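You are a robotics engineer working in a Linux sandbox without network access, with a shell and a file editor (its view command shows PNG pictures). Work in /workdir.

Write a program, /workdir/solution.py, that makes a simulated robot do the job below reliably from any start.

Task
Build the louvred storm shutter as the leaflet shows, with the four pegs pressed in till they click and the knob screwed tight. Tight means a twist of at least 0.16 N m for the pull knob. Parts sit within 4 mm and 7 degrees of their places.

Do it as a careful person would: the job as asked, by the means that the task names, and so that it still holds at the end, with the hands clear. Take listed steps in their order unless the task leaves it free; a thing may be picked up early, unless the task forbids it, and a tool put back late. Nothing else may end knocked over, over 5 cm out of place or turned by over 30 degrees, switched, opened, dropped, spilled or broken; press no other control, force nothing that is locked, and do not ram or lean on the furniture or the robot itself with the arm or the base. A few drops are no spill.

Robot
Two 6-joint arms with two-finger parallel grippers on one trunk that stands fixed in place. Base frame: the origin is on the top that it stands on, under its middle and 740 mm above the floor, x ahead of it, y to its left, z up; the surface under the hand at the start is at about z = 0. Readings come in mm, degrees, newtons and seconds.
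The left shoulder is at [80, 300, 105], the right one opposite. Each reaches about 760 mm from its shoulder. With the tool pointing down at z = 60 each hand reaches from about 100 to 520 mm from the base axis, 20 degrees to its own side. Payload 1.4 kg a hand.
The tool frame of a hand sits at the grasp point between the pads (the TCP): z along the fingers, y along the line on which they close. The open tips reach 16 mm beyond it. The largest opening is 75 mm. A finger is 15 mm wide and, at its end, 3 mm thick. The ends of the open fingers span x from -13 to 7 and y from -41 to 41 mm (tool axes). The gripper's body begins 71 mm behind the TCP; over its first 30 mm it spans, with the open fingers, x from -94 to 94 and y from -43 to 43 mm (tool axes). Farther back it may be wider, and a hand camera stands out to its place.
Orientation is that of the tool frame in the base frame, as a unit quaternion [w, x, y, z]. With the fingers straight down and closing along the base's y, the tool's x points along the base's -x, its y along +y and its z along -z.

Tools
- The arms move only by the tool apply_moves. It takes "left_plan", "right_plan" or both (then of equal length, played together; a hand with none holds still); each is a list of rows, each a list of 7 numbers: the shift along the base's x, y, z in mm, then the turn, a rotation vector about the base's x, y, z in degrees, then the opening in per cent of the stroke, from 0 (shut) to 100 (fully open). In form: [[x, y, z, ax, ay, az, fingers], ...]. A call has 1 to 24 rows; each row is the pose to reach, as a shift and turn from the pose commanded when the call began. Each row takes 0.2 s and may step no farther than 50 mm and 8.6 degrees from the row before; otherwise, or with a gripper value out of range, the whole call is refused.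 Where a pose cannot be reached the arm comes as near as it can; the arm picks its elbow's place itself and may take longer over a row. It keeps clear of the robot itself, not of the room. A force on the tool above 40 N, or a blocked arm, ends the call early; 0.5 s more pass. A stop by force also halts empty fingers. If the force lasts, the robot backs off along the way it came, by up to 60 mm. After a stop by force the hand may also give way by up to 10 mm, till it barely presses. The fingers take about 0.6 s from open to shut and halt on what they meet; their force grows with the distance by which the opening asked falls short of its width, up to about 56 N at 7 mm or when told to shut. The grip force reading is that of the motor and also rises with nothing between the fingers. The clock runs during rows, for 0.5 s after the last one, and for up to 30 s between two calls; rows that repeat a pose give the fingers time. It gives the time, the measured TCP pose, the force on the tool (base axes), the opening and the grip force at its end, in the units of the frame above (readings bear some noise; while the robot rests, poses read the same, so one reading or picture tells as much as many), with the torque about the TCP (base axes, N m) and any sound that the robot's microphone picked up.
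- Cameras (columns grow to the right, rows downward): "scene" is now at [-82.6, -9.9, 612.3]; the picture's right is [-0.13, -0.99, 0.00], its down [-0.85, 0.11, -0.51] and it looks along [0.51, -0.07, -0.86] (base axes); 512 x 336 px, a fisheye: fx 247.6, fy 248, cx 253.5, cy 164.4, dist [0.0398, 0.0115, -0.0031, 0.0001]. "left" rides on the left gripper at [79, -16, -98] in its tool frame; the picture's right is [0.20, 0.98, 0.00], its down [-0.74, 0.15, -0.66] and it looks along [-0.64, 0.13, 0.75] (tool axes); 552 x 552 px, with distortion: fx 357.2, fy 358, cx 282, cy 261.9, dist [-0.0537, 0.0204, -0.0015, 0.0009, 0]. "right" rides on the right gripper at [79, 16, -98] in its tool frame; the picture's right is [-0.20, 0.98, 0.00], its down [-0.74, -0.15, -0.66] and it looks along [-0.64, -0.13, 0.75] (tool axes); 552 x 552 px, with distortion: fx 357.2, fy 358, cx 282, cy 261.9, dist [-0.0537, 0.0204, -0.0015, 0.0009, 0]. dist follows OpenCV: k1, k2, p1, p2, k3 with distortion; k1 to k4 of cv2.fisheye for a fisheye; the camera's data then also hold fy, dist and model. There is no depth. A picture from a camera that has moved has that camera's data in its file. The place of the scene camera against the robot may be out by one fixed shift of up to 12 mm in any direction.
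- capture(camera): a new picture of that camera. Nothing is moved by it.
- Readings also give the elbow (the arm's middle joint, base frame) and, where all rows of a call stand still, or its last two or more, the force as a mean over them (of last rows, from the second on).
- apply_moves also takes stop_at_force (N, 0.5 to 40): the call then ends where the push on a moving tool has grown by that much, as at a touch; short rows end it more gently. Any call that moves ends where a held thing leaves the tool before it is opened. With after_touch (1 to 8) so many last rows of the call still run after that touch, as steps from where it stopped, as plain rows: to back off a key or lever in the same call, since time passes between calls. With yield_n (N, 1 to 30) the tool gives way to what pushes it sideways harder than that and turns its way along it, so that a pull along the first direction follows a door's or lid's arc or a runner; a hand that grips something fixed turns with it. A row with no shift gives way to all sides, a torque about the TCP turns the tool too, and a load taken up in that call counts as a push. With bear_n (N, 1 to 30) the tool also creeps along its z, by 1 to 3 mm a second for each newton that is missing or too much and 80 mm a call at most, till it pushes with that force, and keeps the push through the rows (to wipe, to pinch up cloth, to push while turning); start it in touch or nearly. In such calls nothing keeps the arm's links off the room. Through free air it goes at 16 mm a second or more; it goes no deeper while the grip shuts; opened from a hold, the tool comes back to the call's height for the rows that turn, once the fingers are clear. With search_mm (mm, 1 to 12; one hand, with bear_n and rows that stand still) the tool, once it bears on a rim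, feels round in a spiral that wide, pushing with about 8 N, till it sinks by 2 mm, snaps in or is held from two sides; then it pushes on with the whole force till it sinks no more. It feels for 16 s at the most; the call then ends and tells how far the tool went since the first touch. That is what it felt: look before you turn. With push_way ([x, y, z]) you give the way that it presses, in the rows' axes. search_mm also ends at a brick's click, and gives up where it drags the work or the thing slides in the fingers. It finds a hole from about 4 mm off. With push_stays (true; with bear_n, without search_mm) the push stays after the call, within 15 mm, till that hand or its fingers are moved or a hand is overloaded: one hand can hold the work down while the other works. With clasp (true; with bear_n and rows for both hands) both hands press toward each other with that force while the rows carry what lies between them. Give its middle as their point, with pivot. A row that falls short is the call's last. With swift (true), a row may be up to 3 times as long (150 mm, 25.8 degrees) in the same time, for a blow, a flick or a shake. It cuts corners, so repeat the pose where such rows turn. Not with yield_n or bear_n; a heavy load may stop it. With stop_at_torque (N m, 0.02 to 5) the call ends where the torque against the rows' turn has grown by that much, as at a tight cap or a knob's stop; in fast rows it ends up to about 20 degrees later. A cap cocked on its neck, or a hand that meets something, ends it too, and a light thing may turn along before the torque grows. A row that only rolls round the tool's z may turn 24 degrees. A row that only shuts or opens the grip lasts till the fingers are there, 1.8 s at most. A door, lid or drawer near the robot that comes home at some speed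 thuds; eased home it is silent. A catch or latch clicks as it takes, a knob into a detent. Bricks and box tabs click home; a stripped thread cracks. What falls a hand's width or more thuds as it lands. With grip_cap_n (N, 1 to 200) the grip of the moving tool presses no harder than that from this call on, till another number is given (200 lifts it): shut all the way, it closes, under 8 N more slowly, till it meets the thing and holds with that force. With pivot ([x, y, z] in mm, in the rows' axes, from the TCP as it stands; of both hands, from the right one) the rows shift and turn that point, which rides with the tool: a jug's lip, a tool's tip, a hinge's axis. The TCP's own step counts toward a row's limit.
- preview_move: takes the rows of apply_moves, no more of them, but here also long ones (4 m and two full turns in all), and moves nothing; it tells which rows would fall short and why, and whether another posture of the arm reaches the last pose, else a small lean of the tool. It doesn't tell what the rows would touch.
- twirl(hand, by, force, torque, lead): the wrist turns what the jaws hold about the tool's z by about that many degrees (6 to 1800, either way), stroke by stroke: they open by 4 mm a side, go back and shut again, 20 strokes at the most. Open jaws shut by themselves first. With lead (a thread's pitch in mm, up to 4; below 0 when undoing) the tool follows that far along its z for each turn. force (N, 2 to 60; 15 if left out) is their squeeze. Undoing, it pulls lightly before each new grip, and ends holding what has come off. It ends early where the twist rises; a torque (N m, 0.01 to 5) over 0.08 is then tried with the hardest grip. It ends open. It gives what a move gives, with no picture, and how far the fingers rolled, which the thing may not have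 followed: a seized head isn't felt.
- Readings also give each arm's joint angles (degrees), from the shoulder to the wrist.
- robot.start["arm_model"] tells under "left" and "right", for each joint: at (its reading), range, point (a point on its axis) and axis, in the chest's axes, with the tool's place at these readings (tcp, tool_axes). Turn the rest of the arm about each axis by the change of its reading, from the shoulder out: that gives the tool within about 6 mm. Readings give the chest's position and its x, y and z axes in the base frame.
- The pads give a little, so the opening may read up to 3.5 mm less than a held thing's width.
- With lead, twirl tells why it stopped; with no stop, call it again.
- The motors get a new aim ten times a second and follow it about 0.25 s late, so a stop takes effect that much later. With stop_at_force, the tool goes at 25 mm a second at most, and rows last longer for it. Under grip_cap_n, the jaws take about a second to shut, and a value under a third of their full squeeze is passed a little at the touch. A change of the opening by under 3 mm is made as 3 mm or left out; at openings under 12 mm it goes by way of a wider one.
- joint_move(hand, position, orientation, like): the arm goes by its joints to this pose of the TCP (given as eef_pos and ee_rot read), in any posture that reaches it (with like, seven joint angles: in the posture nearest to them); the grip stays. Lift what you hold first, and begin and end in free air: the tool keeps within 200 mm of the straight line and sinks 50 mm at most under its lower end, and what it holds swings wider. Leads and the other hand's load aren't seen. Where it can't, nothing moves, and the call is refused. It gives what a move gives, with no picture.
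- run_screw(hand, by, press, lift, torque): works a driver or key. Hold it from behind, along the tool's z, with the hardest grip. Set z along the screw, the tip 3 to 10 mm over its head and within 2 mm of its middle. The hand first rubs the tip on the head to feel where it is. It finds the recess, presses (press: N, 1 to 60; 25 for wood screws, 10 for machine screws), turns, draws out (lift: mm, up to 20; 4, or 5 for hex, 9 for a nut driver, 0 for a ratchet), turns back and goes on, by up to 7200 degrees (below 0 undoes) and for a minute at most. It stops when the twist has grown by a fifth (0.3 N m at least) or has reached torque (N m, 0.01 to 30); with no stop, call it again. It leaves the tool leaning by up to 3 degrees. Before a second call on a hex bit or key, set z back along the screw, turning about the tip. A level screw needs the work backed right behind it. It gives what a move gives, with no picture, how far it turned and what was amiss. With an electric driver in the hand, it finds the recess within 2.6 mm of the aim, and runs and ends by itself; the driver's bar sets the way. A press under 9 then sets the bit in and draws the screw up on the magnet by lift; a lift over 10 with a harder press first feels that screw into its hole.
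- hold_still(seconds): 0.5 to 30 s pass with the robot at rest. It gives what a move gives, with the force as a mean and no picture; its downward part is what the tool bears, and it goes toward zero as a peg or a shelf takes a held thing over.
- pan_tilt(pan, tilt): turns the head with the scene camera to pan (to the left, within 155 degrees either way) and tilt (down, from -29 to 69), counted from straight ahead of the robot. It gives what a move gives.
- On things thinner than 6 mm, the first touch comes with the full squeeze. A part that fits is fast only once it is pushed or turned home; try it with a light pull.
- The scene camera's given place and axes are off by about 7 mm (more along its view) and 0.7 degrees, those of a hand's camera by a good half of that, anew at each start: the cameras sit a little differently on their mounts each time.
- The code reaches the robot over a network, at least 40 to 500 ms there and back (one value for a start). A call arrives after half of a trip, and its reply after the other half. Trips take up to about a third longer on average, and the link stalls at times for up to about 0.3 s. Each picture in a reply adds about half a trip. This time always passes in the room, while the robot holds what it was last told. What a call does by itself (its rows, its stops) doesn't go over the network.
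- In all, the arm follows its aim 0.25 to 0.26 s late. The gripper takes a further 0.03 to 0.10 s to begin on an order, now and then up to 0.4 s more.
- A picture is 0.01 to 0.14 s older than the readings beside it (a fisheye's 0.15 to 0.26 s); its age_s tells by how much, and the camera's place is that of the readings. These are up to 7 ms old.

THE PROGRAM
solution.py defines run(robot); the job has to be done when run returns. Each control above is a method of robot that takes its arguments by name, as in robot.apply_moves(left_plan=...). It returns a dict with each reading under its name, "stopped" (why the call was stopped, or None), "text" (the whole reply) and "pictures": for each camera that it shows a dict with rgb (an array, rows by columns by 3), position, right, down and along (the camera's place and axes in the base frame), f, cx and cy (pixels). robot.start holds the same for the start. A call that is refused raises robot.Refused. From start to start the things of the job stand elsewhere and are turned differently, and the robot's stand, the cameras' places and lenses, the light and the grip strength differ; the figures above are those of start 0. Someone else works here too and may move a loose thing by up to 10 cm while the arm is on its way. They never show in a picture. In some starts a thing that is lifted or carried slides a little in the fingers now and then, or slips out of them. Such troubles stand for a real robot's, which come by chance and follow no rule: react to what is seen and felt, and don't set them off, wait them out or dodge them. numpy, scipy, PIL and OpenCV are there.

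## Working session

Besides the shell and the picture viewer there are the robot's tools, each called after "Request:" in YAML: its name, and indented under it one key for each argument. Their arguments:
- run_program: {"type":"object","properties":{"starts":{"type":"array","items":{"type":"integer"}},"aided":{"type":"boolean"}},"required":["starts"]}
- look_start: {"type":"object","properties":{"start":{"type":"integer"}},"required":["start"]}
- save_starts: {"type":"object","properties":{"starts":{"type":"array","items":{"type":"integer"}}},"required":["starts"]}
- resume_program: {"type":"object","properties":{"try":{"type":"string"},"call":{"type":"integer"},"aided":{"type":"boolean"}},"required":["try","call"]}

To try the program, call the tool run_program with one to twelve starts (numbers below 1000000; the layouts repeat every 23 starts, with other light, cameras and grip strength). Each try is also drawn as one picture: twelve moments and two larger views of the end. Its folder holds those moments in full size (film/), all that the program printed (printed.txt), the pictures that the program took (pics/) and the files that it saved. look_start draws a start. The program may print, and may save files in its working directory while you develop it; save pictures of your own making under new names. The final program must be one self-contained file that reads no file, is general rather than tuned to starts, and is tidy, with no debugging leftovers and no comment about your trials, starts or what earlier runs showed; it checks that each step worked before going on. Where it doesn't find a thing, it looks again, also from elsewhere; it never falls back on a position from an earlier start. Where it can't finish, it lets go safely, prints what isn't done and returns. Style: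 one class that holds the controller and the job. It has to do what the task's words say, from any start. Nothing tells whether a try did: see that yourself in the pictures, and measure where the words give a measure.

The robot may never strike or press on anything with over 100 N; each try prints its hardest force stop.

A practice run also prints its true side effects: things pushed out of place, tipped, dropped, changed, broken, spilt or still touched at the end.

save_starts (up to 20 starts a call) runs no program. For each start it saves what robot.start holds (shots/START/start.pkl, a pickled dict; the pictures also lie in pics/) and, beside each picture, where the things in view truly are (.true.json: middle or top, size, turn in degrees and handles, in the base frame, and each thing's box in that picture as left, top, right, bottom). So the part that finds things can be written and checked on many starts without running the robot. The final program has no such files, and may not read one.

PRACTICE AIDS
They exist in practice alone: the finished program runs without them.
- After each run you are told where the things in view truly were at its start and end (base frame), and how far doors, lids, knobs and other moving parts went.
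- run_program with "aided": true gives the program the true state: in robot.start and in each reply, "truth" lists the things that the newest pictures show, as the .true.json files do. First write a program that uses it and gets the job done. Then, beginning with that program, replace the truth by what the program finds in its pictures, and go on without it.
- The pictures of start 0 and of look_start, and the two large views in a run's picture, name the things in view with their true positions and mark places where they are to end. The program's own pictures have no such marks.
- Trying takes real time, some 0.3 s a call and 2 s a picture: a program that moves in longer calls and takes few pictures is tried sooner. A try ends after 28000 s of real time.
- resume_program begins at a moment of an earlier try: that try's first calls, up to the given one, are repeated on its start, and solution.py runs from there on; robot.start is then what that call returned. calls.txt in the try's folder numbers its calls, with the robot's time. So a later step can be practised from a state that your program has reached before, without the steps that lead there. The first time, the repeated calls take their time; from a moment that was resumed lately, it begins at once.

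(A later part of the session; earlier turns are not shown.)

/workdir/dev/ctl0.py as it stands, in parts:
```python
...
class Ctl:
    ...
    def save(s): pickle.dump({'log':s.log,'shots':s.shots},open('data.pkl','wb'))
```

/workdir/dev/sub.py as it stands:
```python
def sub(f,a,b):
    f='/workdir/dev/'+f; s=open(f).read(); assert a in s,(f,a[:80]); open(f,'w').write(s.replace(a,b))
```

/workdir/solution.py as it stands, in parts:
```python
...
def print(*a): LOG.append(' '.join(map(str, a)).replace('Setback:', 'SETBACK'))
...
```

```bash
cd /workdir/dev; cat p6_seeing.py
```

```text
    # ------------------------------------------------------------ measuring with the hands' cameras

    def gripper(self, arm):
        key = arm.hand, round(arm.width)
        if key not in self.grippers:
            self.grippers[key] = Shape("dark", gripper_solids(*key), 2.0)
        return self.grippers[key]

    def photograph(self, arm):
        data = self.robot.capture(camera=arm.hand)["pictures"][arm.hand]
        picture = Picture(data, arm.pose() @ arm.mount, self.balances.get(arm.hand))
        self.balances[arm.hand] = picture.balance
        return picture

    def find_mount(self, arm, picture):
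        """Places the camera on its gripper by the fingers' outline, the camera's place being the better known."""
        mount = picture.pose = nominal_mount(arm.hand)
        lever = carried(-mount[:3, 3])
        doubt = lever @ spread(mount, 4, 0.3) @ lever.T
        starts = np.vstack([np.zeros(3), 6 * np.eye(3), -6 * np.eye(3)])
        fits = [picture.fit(self.gripper(arm), np.eye(4), doubt, reach=30, start=shift(s)) for s in starts]
        best = max(fits, key=lambda fit: fit.count)
        best = picture.fit(self.gripper(arm), np.eye(4), doubt, reach=6, start=best.pose)
        arm.mount = inverse(best.pose) @ mount
        picture.pose = arm.pose() @ arm.mount
        return best.count > 80

    def screens(self, picture, thing):
        """The shapes and poses of whatever may hide a part of the thing."""
        eye, near = picture.pose[:3, 3], []
        sight = unit(thing.pose[:3, 3] - eye)
        for each in self.things:
            to = each.pose[:3, 3] - eye
            counts = each.shape not in (TRUNK, WALL, HOLDER, REST) and (each.sure or each.shape is not BLOCK)
            if counts and each is not thing and length(cross(to, sight)) < each.shape.radius + thing.shape.radius:
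                near.append((each.shape, each.pose))
        return near + [(self.gripper(arm), arm.pose()) for arm in self.arms]

    def best_fit(self, picture, thing, doubt, tries=16, start=None):
        """Fits the thing from its pose or a start and, while that is poor, from others that the doubt allows."""
        others, scale = self.screens(picture, thing), [1, 1, 1] + [thing.shape.radius / 80] * 3
        mm = math.sqrt(np.linalg.eigvalsh(doubt * np.outer(scale, scale))[-1])
        pixels = mm * picture.K[0, 0] / length(thing.pose[:3, 3] - picture.pose[:3, 3])
        reach = min(max(2.5 * pixels, 7.0), 30.0)
        fit = picture.fit(thing.shape, thing.pose, doubt, others, reach if start is None else 6, start)
        for _ in range(min(int(pixels / 1.5), tries)):
            if fit.share > 0.8 and fit.count > thing.shape.enough:
                break
            start = nudged(thing.pose, self.random.multivariate_normal(np.zeros(6), doubt))
            fit = max(fit, picture.fit(thing.shape, thing.pose, doubt, others, reach, start), key=Fit.worth)
        return fit

    def slid_fit(self, picture, thing, fit, doubt, span, least):
        """Slides a long part up to span along itself, for a fit whose ends and share reach the least values."""
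        others, best = self.screens(picture, thing), fit
        short_slides = range(-24, 25, 3) if any(arm.load is thing for arm in self.arms) else (-18, -9, 9, 18)
        for mm in sorted(range(-span, span + 1, 3) if fit.amiss > 4 else short_slides, key=abs):
            slid = picture.fit(thing.shape, thing.pose, doubt, others, 5.9, fit.pose @ shift(X * mm))
            by_ends = slid.ends > max(fit.ends + 0.2, least[0]) and slid.share > least[1]
            by_all = slid.share > max(fit.share + 0.12, 0.88) and slid.ends > max(fit.ends + 0.1, 0.3)
            if (by_ends or by_all and slid.amiss < 2) and slid.worth() > best.worth():
                best = slid
            if best.ends > 0.8:
                break
        return best

    def measure(self, arm, picture, thing, doubt, share=0.55, start=None):
        """Fits the thing in a hand's picture, and divides the correction between it and the arm's errors.

        doubt is the covariance of the thing's own pose. Gives the fit, or None if the thing is not there.
        """
        slopes = arm.slopes(thing.pose[:3, 3]) * (thing is not arm.load)
        total, holders = slopes @ arm.doubt @ slopes.T + doubt, [each for each in self.arms if each.load is thing]
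        fit = self.best_fit(picture, thing, total, start=start)
        if thing.shape in (SLAT, STRIP) and thing not in self.seated() and fit.ends < 0.6 and fit.share > 0.3:
            along = np.append(fit.pose[:3, 0], np.zeros(3))
            slack, span = np.outer(along, along) * 25 ** 2, 15 if holders and thing is not arm.load else 57
            slid = self.slid_fit(picture, thing, fit, total + slack, span, (0.65, 0.8) if holders else (0.4, 0))
            if slid is not fit:
                fit, doubt, total = slid, doubt + slack, total + slack
        if fit.share < share or fit.count < thing.shape.enough / (2 if thing is arm.load else 1):
            return None
        seen = inverse(picture.pose) @ fit.pose
        for _ in range(2):
            pull = np.linalg.solve(total, gap(thing.pose, picture.pose @ seen))
            if thing is not self.frame:
                thing.pose, thing.sure, thing.real = nudged(thing.pose, doubt @ pull), True, True
            for holder in holders:
                holder.hold = inverse(holder.pose()) @ thing.pose
            arm.correct(-arm.doubt @ slopes.T @ pull)
            picture.pose = arm.pose() @ arm.mount
        gain = fit.evidence @ np.linalg.inv(np.eye(6) + total @ fit.evidence)
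        arm.doubt -= arm.doubt @ slopes.T @ gain @ slopes @ arm.doubt
        arm.doubt = (arm.doubt + arm.doubt.T) / 2
        return fit

    def see_frame(self, arm, picture, share=0.55):
        return self.measure(arm, picture, self.frame, spread(self.frame.pose, 0.15, 0.04), share)

    def see_load(self, arm, picture):
        """Measures how the load sits in the fingers, between whose pads it can slide and turn."""
        for loose, share in ((1, 0.72), (4, 0.75), (1, 0.55), (4, 0.6)):
            if share == 0.55 and not arm.load.shape.round:
                self.find_swivel(arm, picture)
            doubt = arm.play_in_grip(arm.load.pose, 2 * loose, [0.6 * loose ** 2, 2 * loose])
            if self.measure(arm, picture, arm.load, doubt, share):
                return True
        return False

    def find_swivel(self, arm, picture):
        """Takes note if a long load has plainly swung round between the pads."""
        part, pads = arm.load, arm.pose() @ shift(PAD)
        others = self.screens(picture, part)
        fit = max((picture.fit(part.shape, pose, arm.play_in_grip(pose, 6, [2, 5]), others, 20)
                   for pose in pads @ fan(Y, range(-60, 61, 4)) @ inverse(pads) @ part.pose), key=Fit.worth)
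        if fit.share > 0.85 and fit.ends > 0.7 and fit.count > 50:
            part.pose, arm.hold = fit.pose, inverse(arm.pose()) @ fit.pose

    def viewpoint(self, arm, points, distance, avoid=()):
        """Joint angles from which the hand's camera has a free view of the points, or None."""
        point = points.mean(0)
        camera = combined([shift(-Z * distance * far) for far in (0.7, 1.0, 1.3, 1.7)], fan(X, (-20, 0, 20)),
                          turn(Y * 20) @ shift(-arm.mount[:3, 3]))
        tools = combined(shift(point), fan(Z, range(0, 360, 30)), fan(Y, (-5, -20, -35, -50, -65)), DOWN,
                         fan(Z, range(0, 360, 45)), camera)
        postures, cameras = arm.joints(tools, rough=True), tools @ arm.mount
        sights, local = point - cameras[:, :3, 3], (points - cameras[:, None, :3, 3]) @ cameras[:, :3, :3]
        far, outside = np.linalg.norm(sights, axis=1), np.abs(local[..., :2] / local[..., 2:] + [0, 0.35]) - [0.65, 0.3]
        costs = 4 * np.abs(far / distance - 1) + 4 * sights[:, 2] / far + np.linalg.norm(postures - arm.q, axis=1) / 100
        costs += 10 * np.maximum(outside, 0).max((1, 2)) + 4 * np.abs(local[..., 0] / local[..., 2]).min(1)
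        for used in avoid:
            costs += 3 * np.exp(-np.linalg.norm(postures - used, axis=1) / 50)
        usable, room = np.flatnonzero(joint_room(postures) > 8), self.room(arm)
        big = [thing for thing in self.things if thing.shape in (LEAFLET, TRUNK, FRAME)]
        for n in usable[np.argsort(costs[usable])][:200]:
            if (all(thing.shape.hit(thing.pose, point - sights[n], sights[n:n + 1] / far[n])[0][0] > far[n] - 3
                    for thing in big) and room.clearance(postures[n], arm.width, arm.cargo()) > 35):
                return postures[n]
        return None

    def calibrate(self, arm):
        """Learns the camera's mount and the arm's errors from several views of the frame."""
        used, good, mounted = [], 0, False
        for distance in (300, 230, 260, 200, 330, 280, 240):
            goal = self.viewpoint(arm, self.frame.pose[None, :3, 3] + RAIL_TOP * Z, distance, used)
            if goal is None:
                continue
            used.append(goal)
            self.travel(arm, goal)
            picture = self.photograph(arm)
            mounted = mounted or self.find_mount(arm, picture)
            good += mounted and self.see_frame(arm, picture, max(0.8 - 0.05 * self.attempt, 0.5)) is not None
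            if good == 3:
                return
        raise Setback(f"the {arm.hand} camera does not make out the frame")

    # ------------------------------------------------------------ finding things

    def all_of(self, kind):
        return [thing for thing in self.things if thing.shape is kind]

    def seated(self):
        return [seat.part for seat in self.seats]

    def loose(self, kind):
        """The known parts of a kind that are neither in their seats nor in a hand."""
        taken = self.seated() + [arm.load for arm in self.arms]
        return [part for part in self.all_of(kind) if part not in taken]

    def forget(self, part):
        self.things.remove(part)
        self.mirages.append(part)

    def lose(self, part):
        """Forgets a part that has to be found again before any other of its kind is used."""
        self.forget(part)
        self.lost.add(part.shape)

    def on_frame(self, points):
        return (np.abs(apply(inverse(self.frame.pose), points)[..., :2]) < [120, 175]).all(-1)

    def accounted_for(self, picture, colour, points):
        """Which of the points show the colour only because an arm or a known thing is in the line of sight."""
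        eye = picture.pose[:3, 3]
        balls = np.vstack([arm.balls(arm.q, arm.width)[0 if picture.fisheye else TOOL_BALLS:] for arm in self.arms])
        centres = balls[:, :3] - eye
        ahead = (points - eye) @ centres.T / np.linalg.norm(points - eye, axis=1)[:, None]
        covered = ((ahead > 0) & ((centres ** 2).sum(1) - ahead ** 2 < (balls[:, 3] + 3) ** 2)).any(1)
        for thing in self.things:
            if thing.shape in (LEAFLET, TRUNK):
                covered |= picture.hidden(points, [(thing.shape, thing.pose)], 0, 12 if thing.shape is LEAFLET else 35)
            elif thing.shape.colour == colour:
                covered |= picture.hidden(points, [(thing.shape, thing.pose)], -200, 4)
        return covered

    def plan_view(self, picture, colour, level):
        """A map of how surely the cells at this height show the colour where no known thing accounts for it."""
        cells, eye = MAP + level * Z, picture.pose[:3, 3]
        pixels = picture.project(cells)
        shown = picture.shows(pixels, 1) & self.bench & (np.linalg.norm(cells - eye, axis=2) < 3 * (eye[2] - level))
        view = np.where(shown, picture.sample(picture.mask(colour), pixels), np.float32(0.15))
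        marked = (view > 0.2) & (colour != "wood")
        batches = np.array_split(cells[marked], 1 + marked.sum() // 5000)  # to bound the memory needed
        view[marked] *= ~np.concatenate([self.accounted_for(picture, colour, points) for points in batches])
        return view

    def matches(self, view, kind, rest):
        """For each cell of the map: how well the kind's outline fits there at best, and at which heading."""
        scores, headings = np.zeros_like(view), np.zeros_like(view)
        x, y, wide, high = cv2.boundingRect(cv2.erode((view > 0.4).astype(np.uint8), np.ones((2, 2))))
        border = int(kind.radius / CELL / 2) + 10
        window = np.s_[max(y - border, 0):y + high + border, max(x - border, 0):x + wide + border]
        for yaw in np.arange(-90, 270 if kind is PEG else 90, max(2.5, 400 / kind.radius)) if wide else ():
            score = cv2.filter2D(view[window], -1, kind.footprint(turn(Z * yaw) @ rest, CELL))
            headings[window][score > scores[window]] = yaw
            scores[window] = np.maximum(scores[window], score)
        return scores, headings

    def make_out(self, arm, picture, kind, place):
        """The part that a hand's picture shows at a place on the map, on the bench or on something; or None."""
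        eye, spot, options = picture.pose[:3, 3], place[:3, 3], []
        rise, room = (eye - spot) / (eye[2] - spot[2]), Room(None, self.things)
        variants, perches = fan(Z, range(0, 360, 60 if kind is KNOB else 360)), [(0, 0), (14, 0), (RAIL_TOP, 0)]
        if not kind.round:
            variants = [shift(X * mm) for mm in (0, -10, 10, -22, 22)]
            perches += [(lift, s * math.degrees(lift / kind.radius)) for lift in (6, RAIL_TOP / 2) for s in (1, -1)]
        for variant, (lift, tilt), rest in itertools.product(variants, perches, kind.rests):
            pose = place @ variant @ turn(Y * tilt) @ rest
            pose[:3, 3] += rise * (rest[2, 3] + lift - spot[2]) - Z * rest[2, 3]
            thing = Thing(kind, pose)
            doubt = thing.doubt(4) if kind.round else thing.doubt(7) + spread(pose, 0, [10 * bool(tilt), 0, 0])
            doubt[:3, :3] += np.outer(rise, rise) * (8 if lift else 1) ** 2
            fit = self.best_fit(picture, thing, doubt, 3)
            afloat = lift > 0 and room.distances(apply(fit.pose, kind.points)).min() > 6
            worth = fit.worth() * (1 + fit.ends) * (1 - 0.08 * (lift > 0) - (0.4 if kind.round else 0.1) * afloat)
            options.append((worth * (fit.count > 2.5 * kind.enough), len(options), thing, doubt, fit))
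            if min(fit.share, fit.ends) > 0.88 and options[-1][0]:
                break
        worth, _, thing, doubt, fit = max(options)
        fit = worth and fit.share > 0.55 and self.measure(arm, picture, thing, doubt, start=fit.pose)
        if not fit:
            return None
        thing.ground()
        whole = picture.shows(picture.project(thing.bounds())).all()
        thing.shaky = not kind.round and not (whole and fit.share > 0.75 and fit.ends > 0.6)
        return thing

    def count_rack(self, arm, picture):
        """Adds the missing slats that a close picture shows standing in the rack."""
        def missing(slat):
            known = [np.abs(apply(inverse(slat.pose), each.pose[:3, 3])) for each in self.all_of(SLAT)]
            return len(known) < SLAT.count and not any((offset < [60, 15, 25]).all() for offset in known)

        for slat in [Thing(SLAT, slot) for slot in self.slots]:
            if missing(slat) and self.measure(arm, picture, slat, slat.doubt(3), 0.6) and missing(slat):
                self.things.append(slat)

    def spot(self, picture, kind, arm=None):
        """Adds the missing things of a kind that a picture shows: roughly, or closely in one from the arm."""
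        if kind is SLAT:
            self.count_rack(arm, picture)
        if len(self.all_of(kind)) == kind.count:
            return
        rest = kind.rests[0]
        corners = apply(rest, kind.corners)
        level = rest[2, 3] if kind in PARTS else corners[:, 2].max()
        view = self.plan_view(picture, "bright" if kind is RACK else kind.colour, level)
        scores, headings = self.matches(view, kind, rest)
        if kind is PEG and not arm:
            scores[self.on_frame(MAP) | (MAP[..., 0] < 0)] *= 0.5
        for mirage in self.mirages:
            if mirage.shape is kind and not arm:
                scores[np.linalg.norm(MAP - mirage.pose[:3, 3], axis=2) < 30] *= 0.6
        for _ in range(kind.count + 3):
            cell = np.unravel_index(scores.argmax(), scores.shape)
            if scores[cell] < 0.27 or len(self.all_of(kind)) == kind.count:
                return
            place = shift(MAP[cell]) @ turn(Z * headings[cell])
            thing = self.make_out(arm, picture, kind, shift(level * Z) @ place) if arm else Thing(kind, place @ rest)
            local, margin = apply(inverse(place), MAP)[..., :2], 8 if arm else 20
            if thing is None:
                scores[np.linalg.norm(local, axis=2) < 4 + kind.radius / 6] = 0
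            else:
                thing.score = scores[cell]
                scores[((local > corners.min(0)[:2] - margin) & (local < corners.max(0)[:2] + margin)).all(2)] = 0
                self.things.append(thing)

    def spot_again(self, arm, picture, part):
        """Looks all over a close picture for a part that is not in its known place; gives whether it is there."""
        self.things.remove(part)
        known, part.sure = len(self.things), False
        self.spot(picture, part.shape, arm)
        found = self.things[known:]
        for each in found:
            each.shaky &= length(each.pose[:3, 3] - part.pose[:3, 3]) > 20
        self.things += [] if found else [part]
        return bool(found)

    def overview(self):
        """A picture of the whole bench from the scene camera, with the arms raised out of its way."""
        pan, azimuth = next(self.outlooks)
        for arm in self.arms:
            if self.frame is None:
                self.follow(arm, [arm.q - [0, 20 * (arm.q[1] > 0), 0, 0, 0, 0], RAISED])
            else:
                self.travel(arm, np.append(azimuth, RAISED[1:]))
        self.robot.pan_tilt(pan=pan, tilt=56)
        self.robot.hold_still(seconds=0.5)
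        data = self.robot.capture(camera="scene")["pictures"]["scene"]
        return Picture(data, pose_of(data["position"], data["right"], data["along"]))

    def find_room(self, picture):
        """Finds the bench's ends, with the wall at the right one, and the leaflet that stands at its back."""
        self.things, self.bench = self.things[:1], np.ones_like(self.bench)
        wood = self.plan_view(picture, "wood", 0)[(MAP[:, 0, 0] > 150) & (MAP[:, 0, 0] < 600)].mean(0)
        ends = MAP[0, np.convolve(wood > 0.5, np.ones(9), "same") > 4, 1]
        if len(ends) < 2:
            raise Setback("the bench is not to be seen")
        self.bench = (MAP[..., 1] > ends[0] + 10) & (MAP[..., 1] < ends[-1] - 10)
        self.bench &= Room(None, self.things).distances(MAP.reshape(-1, 3)).reshape(self.bench.shape) > 10
        self.things.append(Thing(WALL, shift(ends[0] * Y)))
        white = (self.plan_view(picture, "white", 0) > 0.5) & (MAP[..., 0] > 380)
        white = cv2.morphologyEx(white.astype(np.uint8), cv2.MORPH_OPEN, np.ones((5, 5)))
        hulls = [cv2.convexHull(each) for each in cv2.findContours(white, cv2.RETR_EXTERNAL, cv2.CHAIN_APPROX_NONE)[0]]
        if hulls:
            columns, rows = cv2.approxPolyDP(max(hulls, key=cv2.contourArea), 5, True)[:, 0].T
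            corners = MAP[rows, columns]
            a, b = max(zip(corners, np.roll(corners, -1, 0)), key=lambda edge: edge[1][1] - edge[0][1])
            if length(b - a) > 250:
                self.things.append(Thing(LEAFLET, pose_of((a + b) / 2, a - b, Z) @ turn(X * -30)))

    def find_frame(self, picture):
        """Places the frame on the bench, and gives by how much the camera has it too high."""
        self.spot(picture, FRAME)
        for frame in self.all_of(FRAME):
            rise = unit(picture.pose[:3, 3] - frame.pose[:3, 3])
            doubt = spread(frame.pose, 6, [0.5, 0.5, 3])
            doubt[:3, :3] += np.outer(rise, rise) * 15 ** 2
            fit = self.best_fit(picture, frame, doubt)
            if fit.share > 0.4:
                self.frame, frame.pose = frame, pose_of(fit.pose[:3, 3] * [1, 1, 0], fit.pose[:3, 0], Z)
                self.things += [Thing(BATTENS, frame.pose), Thing(STUD, frame.pose)]
                return fit.pose[2, 3]
        raise Setback("the frame is not to be seen")

    def survey(self):
        """Finds the room, the frame and whatever else the scene camera shows."""
        picture = self.overview()
        if self.frame is None:
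            self.find_room(picture)
            self.scene_error = self.find_frame(picture)
        picture.pose[2, 3] -= self.scene_error
        for kind in (STRIP, PEG, KNOB) + (() if self.slots else (RACK,)):
            self.spot(picture, kind)
        for kind in (BLOCK, REST):
            known = self.all_of(kind)
            self.things = [thing for thing in self.things if thing.shape is not kind]
            self.spot(picture, kind)
            if known and (known[0].sure or all(thing.score < known[0].score for thing in self.all_of(kind))):
                self.things = [thing for thing in self.things if thing.shape is not kind] + known
        for fixture in self.all_of(BLOCK) + self.all_of(REST) if self.seats else ():
            self.see_fixture(fixture)

    def see_fixture(self, known):
        """Places the block or the rest closely, as parts may lie right beside it."""
        arm = self.face(known.bounds(), 290)
        if arm is None:
            return
        picture = self.photograph(arm)
        self.see_frame(arm, picture)
        self.things.remove(known)
        self.spot(picture, known.shape)
        rivals = [known, *self.all_of(known.shape)]
        best = max(rivals, key=lambda rival: self.best_fit(picture, rival, rival.doubt(8)).worth())
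        self.things = [thing for thing in self.things if thing.shape is not known.shape]
        self.things.append(best if self.measure(arm, picture, best, best.doubt(8), 0.45) else known)

    def unpack(self, rack):
        """Takes note of the single slats in the rack and of their holder."""
        self.things.remove(rack)
        self.slots = [rack.pose @ slot for slot in RACK_SLOTS]
        self.things += [Thing(HOLDER, rack.pose)] + [Thing(SLAT, slot) for slot in self.slots]

    def face(self, points, distance):
        """Points a free hand's camera at the points, from a fresh side; gives that arm, or None."""
        for arm in sorted(self.arms, key=lambda arm: length(points.mean(0) - arm_base(arm.hand))):
            goal = None if arm.load else self.viewpoint(arm, points, distance, arm.views[-2:])
            if goal is not None:
                arm.views.append(goal)
                self.travel(arm, goal)
                return arm
        return None

    def look_at(self, point, distance, target=None):
        """Looks at a point with a free hand's camera, and brings the things round it up to date."""
        arm = self.face(target.bounds() if target else point[None], distance)
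        if arm is None:
            return
        picture = self.photograph(arm)
        self.see_frame(arm, picture)
        for thing in [thing for kind in (RACK, *PARTS) for thing in self.loose(kind)]:
            middle = thing.pose[None, :3, 3]
            plain = (picture.shows(picture.project(middle), 60)[0] and length(middle - point) < 200
                     and not picture.hidden(middle + 5 * Z, self.screens(picture, thing), 12, 3)[0])
            if thing is target or plain and thing.shape.round:
                vague = thing.shape in (STRIP, PEG, KNOB) and not thing.sure
                if vague or not self.measure(arm, picture, thing, thing.doubt(3 if thing.sure else 8)):
                    self.forget(thing)
                elif thing.shape is RACK:
                    self.unpack(thing)
        for kind in PARTS if self.slots else PARTS[1:]:
            self.spot(picture, kind, arm)

    def confirm(self, part):
        """Has a close look at a part, and forgets it unless that bears it out."""
        part.sure = part.shaky = False
        self.look_at(part.pose[:3, 3], 200 if part.shape.round else 290, part)
        if part in self.things and not part.sure:
            self.forget(part)

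    def seek(self, kind):
        """Looks for a missing part: where one was last, then by turns from above and close up, first where others lay."""
        known, points = len(self.loose(kind)), MAP[60:380:95, 50::100][self.bench[60:380:95, 50::100]] + 10 * Z
        last = [part.pose[:3, 3] * [1, 1, 0] + 10 * Z for part in self.mirages if part.shape is kind and part.real][-1:]
        haunts = last + [spot for shape, spot in self.haunts if shape is kind] or [self.frame.pose[:3, 3]]
        visits = np.array([self.searched.count(tuple(point)) for point in points])
        points = points[np.argsort(cdist(points, haunts).min(1) + 250 * visits)]
        for count, point in enumerate([*last, *(spot + RAIL_TOP * Z for spot in last), *points]):
            if count % 6 == len(last):
                before = list(self.things)
                self.survey()
                for part in self.loose(kind):
                    if part not in before and part in self.things and not part.sure:
                        self.confirm(part)
            if len(self.loose(kind)) <= known:
                self.searched.append(tuple(point))
                self.look_at(point, 280)
            if len(self.loose(kind)) > known:
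                return
        raise Setback(f"a {kind.name} is nowhere to be seen")
```

```bash
cd /workdir/dev; ls ../runs/063_start169/ ../runs/063_start169/pics | tail -60; cat final.py
```

```text
../runs/063_start169/pics:
681_left.json
681_left.png
684_left.json
684_left.png
692_scene.json
692_scene.png
696_right.json
696_right.png
699_right.json
699_right.png
703_right.json
703_right.png
706_right.json
706_right.png
711_right.json
711_right.png
714_right.json
714_right.png
733_right.json
733_right.png
735_right.json
735_right.png
740_right.json
740_right.png
779_right.json
779_right.png
783_right.json
783_right.png
787_right.json
787_right.png
796_right.json
796_right.png
799_right.json
799_right.png
809_right.json
809_right.png
831_right.json
831_right.png
837_right.json
837_right.png
840_right.json
840_right.png
841_right.json
841_right.png
847_right.json
847_right.png
861_right.json
861_right.png
866_right.json
866_right.png
869_right.json
869_right.png
936_left.json
936_left.png
937_left.json
937_left.png
954_left.json
954_left.png
import re
s=''.join(open(f'/workdir/dev/{f}.py').read() for f in ('p1_geom','p2_vision','p3_things','p4_arm','p5_motion','p6_seeing','p7_job','p8_build'))
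s=re.sub(r"(?m)^ *print\('  .*\n","",s)
old=re.search(r"        result = Fit\(T, evidence, good, (.*)\)\n        result.marks.*\n        return result\n",s)
s=s.replace(old[0],f"        return Fit(T, evidence, good, {old[1]})\n")
s=s.replace("        result = Fit(guess, np.zeros((6, 6)), np.zeros(1, bool), np.zeros(1, bool))\n","").replace("                    return result\n","                    return Fit(guess, np.zeros((6, 6)), np.zeros(1, bool), np.zeros(1, bool))\n")
s+='\n\ndef run(robot):\n    ShutterBuilder(robot).build()\n'
open('/workdir/dev/final_solution.py','w').write(s)
```

```bash
cd /workdir/dev; python - <<'E'
from PIL import Image
im=Image.open('../runs/063_start169/pics/692_scene.png'); im=im.resize((im.width*3,im.height*3),Image.LANCZOS); im.save('../v/a.png')
E
```

```text
(no output)
```

View /workdir/v/a.png

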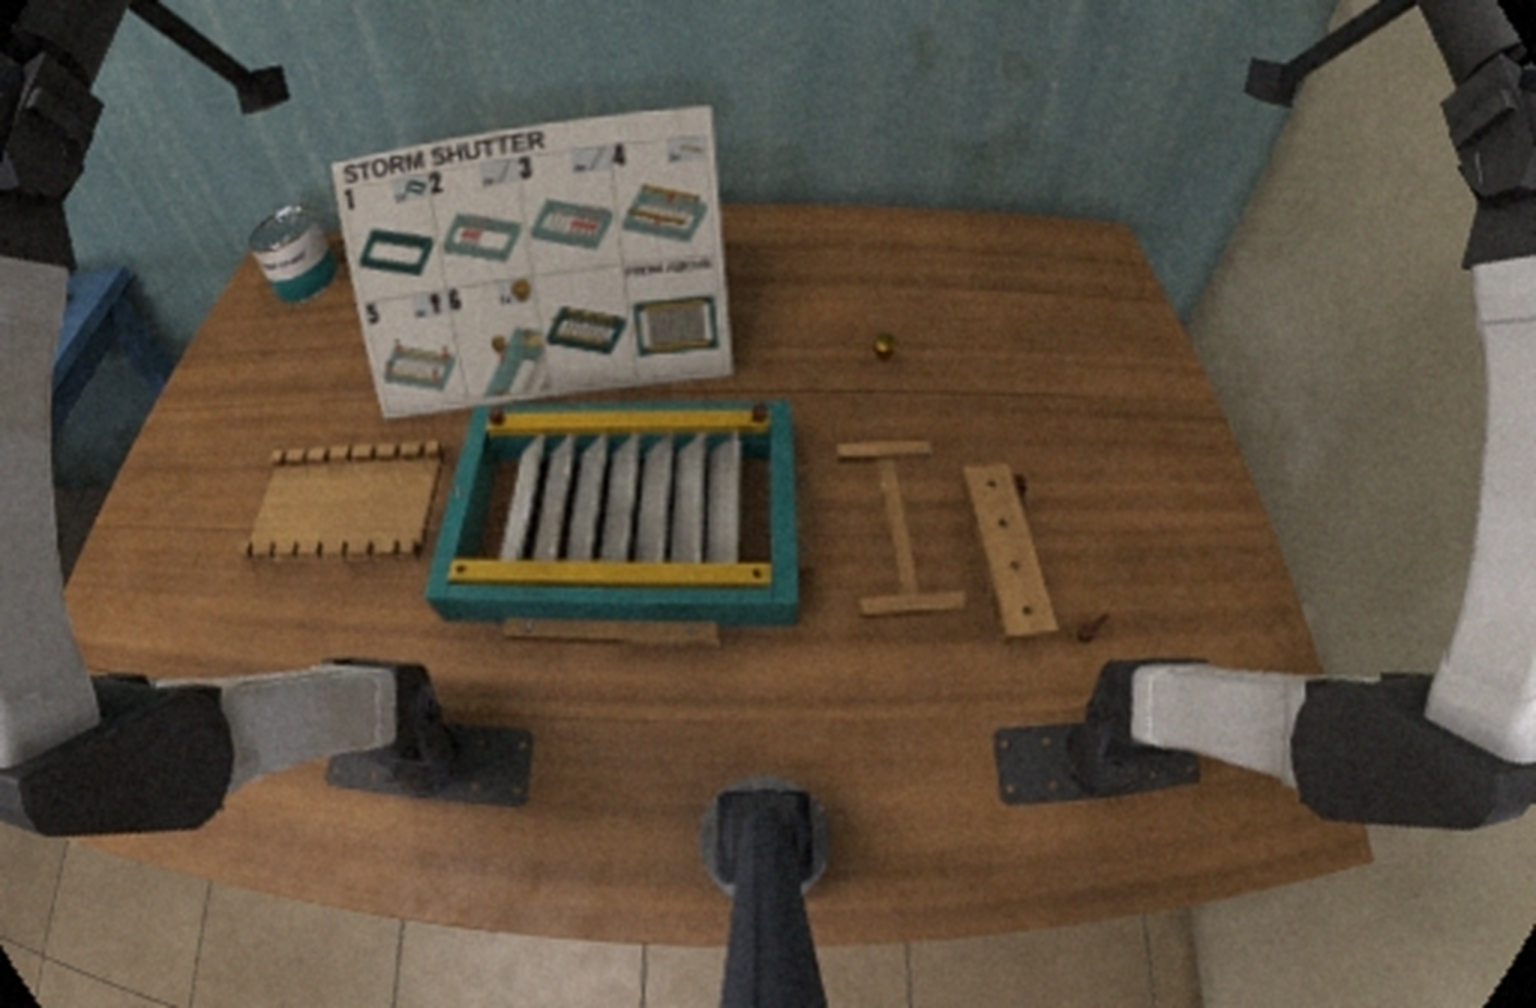

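```bash
cd /workdir/dev; cat > e.py <<'E'
from sub import sub
sub('p6_seeing.py','"""Looks for a missing part: where one was last, then by turns from above and close up, first where others lay."""','"""Looks for a missing part: where one was last, then by turns from above and close up, all over the bench."""')
E
python e.py; python final.py; python unused.py; awk 'length>120' final_solution.py; grep -n "print(" final_solution.py; wc final_solution.py; cat p8_build.py
```

```text
attrs never read []
away {'T'}
273:    def footprint(self, T, cell):
1355:            score = cv2.filter2D(view[window], -1, kind.footprint(turn(Z * yaw) @ rest, CELL))
2246:                print(f"Setback: {setback}.")
2269:            print("The shutter is built.")
2272:            print(f"Not done, as {setback}: {undone or 'all steps'}.")
  2279  15312 121926 final_solution.py

    # ------------------------------------------------------------ seating the parts

    def sight(self, arm, strict=True):
        """Measures the load against the frame; gives whether the frame was made out."""
        picture = self.photograph(arm)
        if not self.see_load(arm, picture) and strict:
            raise Setback(f"the {arm.hand} camera does not make out the {arm.load.shape.name} in the hand")
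        return self.see_frame(arm, picture, max(0.6 - 0.05 * self.attempt, 0.45)) is not None

    def line_up(self, arm, goal, tolerance):
        """Brings the load to the goal by eye; a fine approach follows a coarse one, which has to show the frame."""
        seen = tolerance < 2
        for count in range(6):
            seen |= self.sight(arm)
            corners = arm.load.shape.corners
            miss = np.linalg.norm(apply(arm.load.pose, corners) - apply(goal, corners), axis=1).max()
            print('  miss', round(miss, 1), gap(arm.load.pose, goal))
            self.settle(arm, goal @ inverse(arm.hold), min(max(tolerance / 2, 0.8), 2))
            if length(gap(arm.load.pose, goal)[:3]) > 10:
                break
            if seen and miss < tolerance + 0.4 * count:
                return
        arm.barred.append(arm.q)
        raise Setback(f"the {arm.load.shape.name} does not line up")

    def lower(self, arm, goal, up, pace=0.25):
        """Takes the load to the goal, and gives by how much it stays short of it."""
        self.glide(arm, goal @ inverse(arm.hold), pace, free=False)
        print('  lowered', gap(goal, arm.load.pose))
        return (arm.load.pose[:3, 3] - goal[:3, 3]) @ up

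    def deepest(self, arm, home, up, opening, least):
        """How far short of home the load has to be let go, for the fingers to open freely."""
        room = self.room(arm)
        return next((short for short in np.arange(least, 20, 0.5)
                     if room.clearance(arm.joints(shift(up * short) @ home @ inverse(arm.hold)), opening) > 1), 20)

    def leave(self, arm, seat, opening):
        """Lets the load go in its seat."""
        seat.part = arm.load
        self.let_go(arm, opening)

    def gauge(self, arm, part, doubt):
        """Measures a part against the frame; gives whether it was made out."""
        picture = self.photograph(arm)
        self.see_frame(arm, picture)
        return self.measure(arm, picture, part, doubt) is not None

    def inspect(self, seat, arm=None):
        """Measures the part in the seat, if need be from other sides; one that is too far off counts as loose.

        A peg that is not to be made out is left for the fingers to find.
        """
        part, doubt = seat.part, SEATED[seat.kind][0]
        for view in range(4):
            if view or arm is None:
                arm = self.face(part.bounds(), 200 if part.shape.round else 280) or arm or self.arms[0]
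            if self.gauge(arm, part, spread(seat.home, *doubt) + part.doubt(2.5 * view + 0.1)):
                print('  seated', seat.misfit(part))
                if seat.holds(part):
                    return
                if view:
                    break
        else:
            if seat.kind is PEG and part.sure:
                return
            self.lose(part)
        seat.part, seat.done = None, False
        raise Setback(f"the {part.shape.name} is not in its seat")

    def insert_slat(self, arm, seat, goal):
        """Dips one end of the slat between the rails and draws it against its rail, so that the other end clears."""
        slat, up = arm.load, seat.up
        home = seat.home @ inverse(seat.pose) @ goal
        under = -home[:3, 1] * np.sign(home[2, 1])

        def staged(end, short, ahead, lean, sink):
            return nudged(home, np.append(short * up + ahead * end + sink * under, lean * cross(up, end)))

        def shorts(strict):
            self.sight(arm, strict)
            print('  now', gap(home, slat.pose), (apply(slat.pose @ inverse(home), home[:3, 3] + 98 * ends) - home[:3, 3]) @ up)
            return (apply(slat.pose @ inverse(home), home[:3, 3] + 98 * ends) - home[:3, 3]) @ up

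        ends = np.outer([1, -1], home[:3, 0] * np.sign(inverse(arm.hold)[0, 3]))
        tools = np.array([staged(end, 72, -3, 5, 1) for end in ends]) @ inverse(arm.hold)
        easier = np.argmin(self.ease(arm, tools) + [0, 1])
        end = ends[easier]
        self.travel(arm, arm.joints(tools[easier]))
        for _ in range(3):
            self.line_up(arm, staged(end, 68, -3, 5, 1), 6)
            for stage in ((56, -3, 5, 1), (56, 5.5, 5, 1), (46, 4, 0, 1.5), (30, 0.5, 0, 0.5)):
                self.lower(arm, staged(end, *stage), up, 0.2)
            heights = shorts(self.fussy)
            if heights.max() < 39:
                least = self.deepest(arm, home, up, 12, 8)
                self.lower(arm, shift(up * least) @ home, up)
                heights = shorts(False)
                print('  least', least)
                if heights.max() < least + 10:
                    break
            if np.ptp(heights) > 5:  # the high end lies on its rail, so it reaches farther than it seemed to
                arm.hold = inverse(arm.pose()) @ shift(4 * ends[heights.argmax()]) @ slat.pose
            self.lower(arm, staged(end, 68, 0, 0, 0), up)
        else:
            raise Setback("the slat does not go into its slots")
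        self.leave(arm, seat, 14)
        slat.pose = home
        self.rise(arm, 50 * up)

    def lay_strip(self, arm, seat, goal):
        """Sets the strip's near end down, draws it against the end rail, and then lowers the far end."""
        strip, home = arm.load, seat.home @ inverse(seat.pose) @ goal
        near = home[:3, 0] * np.sign(inverse(arm.hold)[0, 3])
        inward = unit((self.frame.pose[:3, 3] - home[:3, 3]) * [1, 1, 0])
        heel = shift(home[:3, 3] + 147 * near - 6 * Z)

        def staged(rise, ahead, aside, lean):
            leaning = heel @ turn(cross(Z, near) * lean) @ inverse(heel) @ home
            return shift(rise * Z + ahead * near + aside * inward) @ leaning

        self.travel(arm, arm.joints(staged(40, -5, 3, 3) @ inverse(arm.hold)))
        for _ in range(3):
            self.line_up(arm, staged(18, -5, 3, 3), 3)
            for stage in ((1.5, -5, 3, 3), (1.5, 4, 2.5, 3), (2, 3.5, 2.5, -0.7), (2, 2, 0.3, -0.7)):
                self.lower(arm, staged(*stage), Z, 0.15)
            self.sight(arm, self.fussy)
            ends = apply(strip.pose @ inverse(home), heel[:3, 3] - np.outer([0, 294], near))
            print('  now', gap(home, strip.pose), ends[:, 2])
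            if ends[:, 2].max() < RAIL_TOP - 2.3:
                break
            self.lower(arm, staged(18, 0, 3, 3), Z)
        else:
            raise Setback("the cover strip does not go down between the rails")
        self.leave(arm, seat, 28)
        strip.pose = home
        self.glide(arm, shift(45 * Z + 25 * near) @ arm.pose(), 0.5)

    def see_strip(self, arm, seat):
        """Measures the strip under a peg's seat; it lies loose, and a peg may drag it aside."""
        strip, picture = seat.beneath[0].part, self.photograph(arm)
        self.see_frame(arm, picture)
        for loose, share in ((2, 0.7), (10, 0.75), (2, 0.55)):
            doubt = spread(strip.pose, [0.8, 0.7 * loose, 0.2], [0.2, 0.05, 0.2 * loose])
            if self.measure(arm, picture, strip, doubt, share):
                break
        print('  offset', seat.offset())

    def pecks(self, arm):
        """Level shifts at which to try for a hole; most lie along the camera's view, where it judges worst."""
        across = arm.pose()[:3, 1] * [1, 1, 0]
        return PECKS @ [cross(across, Z), across]

    def find_hole(self, arm, home, short):
        """With the peg through the strip, feels for the frame's hole; if in doubt, it ends where that should be."""
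        for peck in [*self.pecks(arm)[:7], 0 * Z]:
            self.settle(arm, shift(peck + Z * 16) @ home @ inverse(arm.hold), 0.8)
            self.lower(arm, shift(peck + Z * short) @ home, Z, 0.08)
            self.sight(arm, False)
            print('  in hole', short, gap(home, arm.load.pose))
            if arm.load.pose[2, 3] - home[2, 3] < max(PEG_STARTED, short + 1.5):
                return

    def start_peg(self, arm, seat, goal):
        """Feeds the peg through the strip's hole, pecking round if need be, and stands it in the frame's."""
        peg, home = arm.load, seat.home @ inverse(seat.pose) @ goal
        self.travel(arm, arm.joints(shift(Z * 60) @ home @ inverse(arm.hold)))
        self.line_up(arm, shift(Z * 42) @ home, 8)
        self.clicked = False
        for peck in self.pecks(arm):
            self.see_strip(arm, seat)
            peck += seat.offset()
            self.line_up(arm, shift(peck + Z * 30) @ home, 1.2)
            stuck = self.lower(arm, shift(peck + Z * 15) @ home, Z, 0.08)
            if stuck < 4 or stuck < 8 and self.lower(arm, shift(peck + Z * 12) @ home, Z, 0.08) < 6:
                break
            self.lower(arm, shift(peck + Z * 28) @ home, Z)
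        else:
            raise Setback("the peg does not find the strip's hole")
        self.find_hole(arm, home, self.deepest(arm, home, Z, 24, 8))
        self.leave(arm, seat, 28)
        peg.pose, below = shift(Z * 10) @ home, seat.beneath[0]
        below.part.pose = below.home
        self.glide(arm, shift(Z * 15) @ arm.pose() @ shift(-30 * Z), 0.4)

    def best_press(self, seat):
        """How best to press a peg: (arm, grasp, tool pose, by how much each joint is led for each newton)."""
        options, least, best = [], math.inf, None
        for arm in self.arms:
            room = self.room(arm, [seat.part])
            for roll, grasp in itertools.product(ROLLS, PEG_PRESSES):
                T = seat.home @ roll @ grasp.pose
                effort = self.effort(arm, room, T, [35 * Z], 30)
                if effort < math.inf:
                    levers = np.degrees(carried(seat.home[:3, 3] - T[:3, 3]) @ jacobian(arm.hand, arm.joints(T)))[2]
                    give = np.degrees(-levers / 1000 / arm.STIFFNESS)
                    effort += 6 * np.abs(give[3:]).sum() + angle(T[:3, 2], -Z) / 10
                    options.append((effort, arm, grasp, T, give))
        for effort, arm, grasp, T, give in sorted(options, key=lambda option: option[0]):
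            if effort < least:
                effort += self.balks_at(arm, arm.joints(T) + np.outer([0, 15, 26], give), 16) @ [10, 4]
                if effort < least:
                    least, best = effort, (arm, grasp, T, give)
        if best is None:
            raise Setback("no hand can press the peg")
        print('  press with', best[0].hand, least, min(option[0] for option in options), angle(best[2][:3, 2], -Z), best[0].joints(best[2]))
        return best

    def press_peg(self, seat):
        """Takes the peg's head from above and presses it straight down, harder and harder till it clicks."""
        arm, grasp, T, give = self.best_press(seat)
        peg, arm.opening = seat.part, 30
        self.travel(arm, arm.joints(shift(40 * Z) @ T))
        self.see_strip(arm, seat)
        if not seat.holds(peg):
            seat.part = None
            raise Setback("the peg stands beside the strip")
        self.gauge(arm, peg, spread(peg.pose, 1, 2))
        proud = seat.misfit(peg)[2]
        print('  proud', proud, gap(seat.home, peg.pose))
        self.glide(arm, shift(Z * proud) @ T)
        self.settle(arm, shift(Z * proud) @ T)
        self.close_on(arm, peg, grasp)
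        print('  width', arm.width)
        if proud > PEG_STARTED:
            seat.part, home = None, pose_of(seat.home[:3, 3], peg.pose[:3, 0], Z)
            self.find_hole(arm, home, 8)
            seat.part, T = peg, home @ inverse(arm.hold)
        arm.load = None
        for newtons in range(4, 29, 3):
            height, clicked = gap(T, arm.pose())[2], self.clicked
            q, lead = arm.joints(shift(Z * (height - 1)) @ T), newtons * give
            self.sweep(arm, [q + arm.lag(q, np.sign(lead) * (np.abs(lead) > 0.1)) + lead], 0.2)
            print('  press', newtons, gap(T, arm.pose()), self.last[arm.hand + '_wrist_force'])
            if clicked or gap(T, arm.pose())[2] < -7:
                break
        self.sweep(arm, [arm.q], 0.5)
        self.grip(arm, 30)
        self.glide(arm, shift(35 * Z) @ T, free=False)
        if not self.clicked and (self.fussy or proud > 1):
            arm.barred.append(arm.joints(T))
            raise Setback("the peg has not clicked")
        peg.pose = seat.home
        if self.gauge(arm, peg, spread(peg.pose, [1, 1, 3], 1)) and seat.misfit(peg)[2] > 3.5 and self.fussy:
            raise Setback("the peg stands proud")
        print('  seated', seat.misfit(peg))

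    def stroke(self, arm, seat):
        """The longest run of tool poses, 5 degrees apart, by which the arm can turn the knob on its stud."""
        upright = pose_of(seat.home[:3, 3] + KNOB_GRIP * Z, arm_base(arm.hand) - seat.home[:3, 3], -Z)
        tools, room = upright @ fan(Z, range(-150, 151, 5)), self.room(arm, self.all_of(KNOB))
        free = [self.effort(arm, room, T, [6 * Z], 44) < math.inf for T in tools]
        runs = [list(run) for usable, run in itertools.groupby(range(len(tools)), lambda n: free[n]) if usable]
        tools = tools[max(runs, key=len, default=[])]
        ends = np.flatnonzero(self.ease(arm, shift(35 * Z) @ tools) < math.inf)
        return tools[ends[0]:ends[-1] + 1] if len(ends) else tools[:0]

    def roll(self, arm, tools, height, free=False):
        """Takes the tool through these poses, raised by the height; gives the torque then felt about the vertical."""
        reply = self.follow(arm, [arm.joints(shift(height * Z) @ T) for T in tools], free=free)
        return abs(reply[arm.hand + "_torque"][2])

    def start_knob(self, arm, seat, _):
        """Sets the knob on its stud, turns it back to find the thread, and then gives it a first turn."""
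        knob, tools = arm.load, self.stroke(arm, seat)
        if len(tools) < 10:
            raise Setback("the hand has no room to turn the knob")
        first = int(np.argmin(self.ease(arm, shift(35 * Z) @ tools) - tools[:, :3, 0] @ self.frame.pose[:3, 1]))
        home = pose_of(seat.home[:3, 3], (tools[first] @ arm.hold)[:3, 0], Z)
        self.make_way(arm, arm.joints(tools, rough=True))
        self.travel(arm, arm.joints(shift(Z * 35) @ home @ inverse(arm.hold)))
        self.line_up(arm, shift(Z * 25) @ home, 8)
        self.line_up(arm, shift(Z * 14) @ home, 1.2)
        for peck in 1.2 * np.array([0 * X, 0 * X, X, -X, Y, -Y]):
            self.settle(arm, shift(peck + Z * 11) @ home @ inverse(arm.hold), 0.6)
            self.lower(arm, shift(peck + Z * 3) @ home, Z, 0.08)
            self.sight(arm, self.fussy)
            print('  on stud', gap(home, knob.pose))
            if knob.pose[2, 3] - home[2, 3] < 7.5:
                break
        else:
            raise Setback("the knob does not find its stud")
        turns = tools @ inverse(tools[first]) @ home @ inverse(arm.hold)
        self.roll(arm, turns[first::-1], 4)
        self.roll(arm, turns, 3.5)
        self.leave(arm, seat, 44)
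        knob.pose = shift(Z * 5.5) @ home
        self.glide(arm, shift(Z * 25) @ arm.pose())

    def screw_knob(self, seat):
        """Runs the knob down with a light grip that slips at the end, then turns it firmly till it is tight."""
        knob = seat.part
        arm, tools = max(((arm, self.stroke(arm, seat)) for arm in self.arms), key=lambda option: len(option[1]))
        if len(tools) < 10:
            raise Setback("no hand has room to turn the knob")
        arm.opening, before, friction, firm = 44, math.inf, 0.0, 0
        self.make_way(arm, arm.joints(tools, rough=True))
        self.travel(arm, arm.joints(shift(32 * Z) @ tools[0]))
        for _ in range(3600 // (5 * len(tools)) + 4):
            if not self.gauge(arm, knob, spread(seat.home, [0.3, 0.3, 1], 0.5)):
                raise Setback("the knob is not to be made out on its stud")
            height = seat.misfit(knob)[2]
            firm += firm > 0 or height < 2 and before - height < len(tools) / 180
            before = height
            self.settle(arm, shift(height * Z) @ tools[0], 2)
            self.grip(arm, 0, grip_cap_n=15 if not firm else 45 if firm < 3 else 200)
            for piece in np.array_split(np.arange(1, len(tools)), len(tools) // 3 if firm else 1):
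                twist = self.roll(arm, tools[piece], height - 0.5) - friction
                print('  twist', round(height, 2), firm, round(twist, 2), friction)
                if firm and twist > TIGHT:
                    break
            self.grip(arm, 44)
            felt = self.roll(arm, tools[piece[-1]::-1], height, free=True)
            friction = friction if firm else felt
            if firm and twist > TIGHT:
                self.rise(arm, 30 * Z)
                return
        raise Setback("the knob does not come tight")

    # ------------------------------------------------------------ the job

    def lay_out_seats(self):
        """The seats in the leaflet's order."""
        F = self.frame.pose
        slots = [F @ shift([0, 102 - SLOT_PITCH * n, 23.9]) @ turn(X * SLOT_LEAN) for n in range(SLAT.count)]
        slats = [Seat(f"slat {n + 1}", SLAT, slot, slot[:3, 2], 10, 62) for n, slot in enumerate(slots)]
        strips = [Seat(f"cover strip {n + 1}", STRIP, F @ shift([x, 0, COMB_TOP + 6]) @ turn(Z * 90), Z, 5, 40, slats)
                  for n, x in enumerate((89.25, -89.25))]
        pegs = [Seat(f"peg {n + 1}", PEG, F @ shift(hole + 19.6 * Z), Z, 13, 45, [strips[n // 2]])
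                for n, hole in enumerate(PEG_HOLES)]
        self.seats = [*slats, *strips, *pegs, Seat("knob", KNOB, F @ shift([0, 159, RAIL_TOP + 14.8]), Z, 5, 35)]

    def recover(self, afresh):
        """After a setback: notes a part that was lost, gets the hands out of harm's way and, if asked, empties them."""
        for arm in self.arms:
            if arm.load and arm.width < arm.grasp.width - 4.5:
                self.lose(arm.load)
                arm.load = None
            with contextlib.suppress(Setback):
                if not arm.load and not arm.opening:
                    self.grip(arm, arm.width + 16)
            with contextlib.suppress(Setback):
                if arm.pose()[2, 3] < 100:
                    self.rise(arm, 50 * (Z if arm.load and arm.load.shape.round else steepest(arm.pose())))
            with contextlib.suppress(Setback):
                if arm.load and afresh:
                    self.set_aside(arm)

    def fill(self, seat):
        """Does one step of the leaflet, from whatever state an earlier attempt at it has left."""
        arm, idle = None, not any(arm.load for arm in self.arms)
        for below in seat.beneath:
            covered = any(above.part for above in self.seats if below in above.beneath)
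            if not below.done or idle and self.attempt > 3 and not covered:
                self.fill(below)
        if idle and seat.part is None:
            if seat.kind is PEG:
                self.see_strip(self.face(seat.home[None, :3, 3], 200) or self.arms[0], seat)
            seat.part = next(filter(seat.holds, self.candidates(seat.kind)), None)
        if seat.part is None:
            inserts = {SLAT: self.insert_slat, STRIP: self.lay_strip, PEG: self.start_peg, KNOB: self.start_knob}
            arm, goal = self.fetch(seat)
            inserts[seat.kind](arm, seat, goal)
        self.inspect(seat, arm)
        if seat.kind is PEG:
            self.press_peg(seat)
        if seat.kind is KNOB:
            self.screw_knob(seat)
        seat.done = True

    def withdraw(self, arm):
        """Empties the hand and raises it clear of the work."""
        if arm.load:
            self.set_aside(arm)
        self.travel(arm, RAISED)

    def persist(self, step, *arguments, tries=12):
        """Does a step, taking stock after each setback; the later attempts put up with poorer pictures."""
        for count in range(1, tries + 1):
            self.attempt, self.fussy = count, count < 5
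            try:
                return step(*arguments)
            except Setback as setback:
                print(f"Setback: {setback}.")
                self.recover(afresh=count % 3 == 0)
                if count == tries:
                    raise

    def prepare(self):
        """Finds the frame and gets both arms to agree with it."""
        for arm in self.arms:
            self.reset_aim(arm)
        self.persist(self.survey)
        self.lay_out_seats()
        for arm in self.arms:
            self.persist(self.calibrate, arm)

    def build(self):
        """Follows the leaflet to its end, or says what is left undone."""
        try:
            self.prepare()
            for last, seat in zip(self.seats[:1] + self.seats, self.seats):
                if seat.kind is not last.kind:
                    self.persist(self.survey)
                if not seat.done:
                    self.persist(self.fill, seat)
            print("The shutter is built.")
        except Setback as setback:
            undone = ", ".join(seat.name for seat in self.seats if not seat.done)
            print(f"Not done, as {setback}: {undone or 'all steps'}.")
        for arm in self.arms:
            with contextlib.suppress(Setback):
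                self.persist(self.withdraw, arm, tries=4)
```

```bash
cd /workdir/dev; cp final_solution.py ../solution.py; cp final_solution.py final_064.py; cd ..; python -c "import solution; print('ok')"; rm -rf __pycache__; python -m pyflakes solution.py 2>&1 | head
```

```text
ok
python3.13: No module named pyflakes
```

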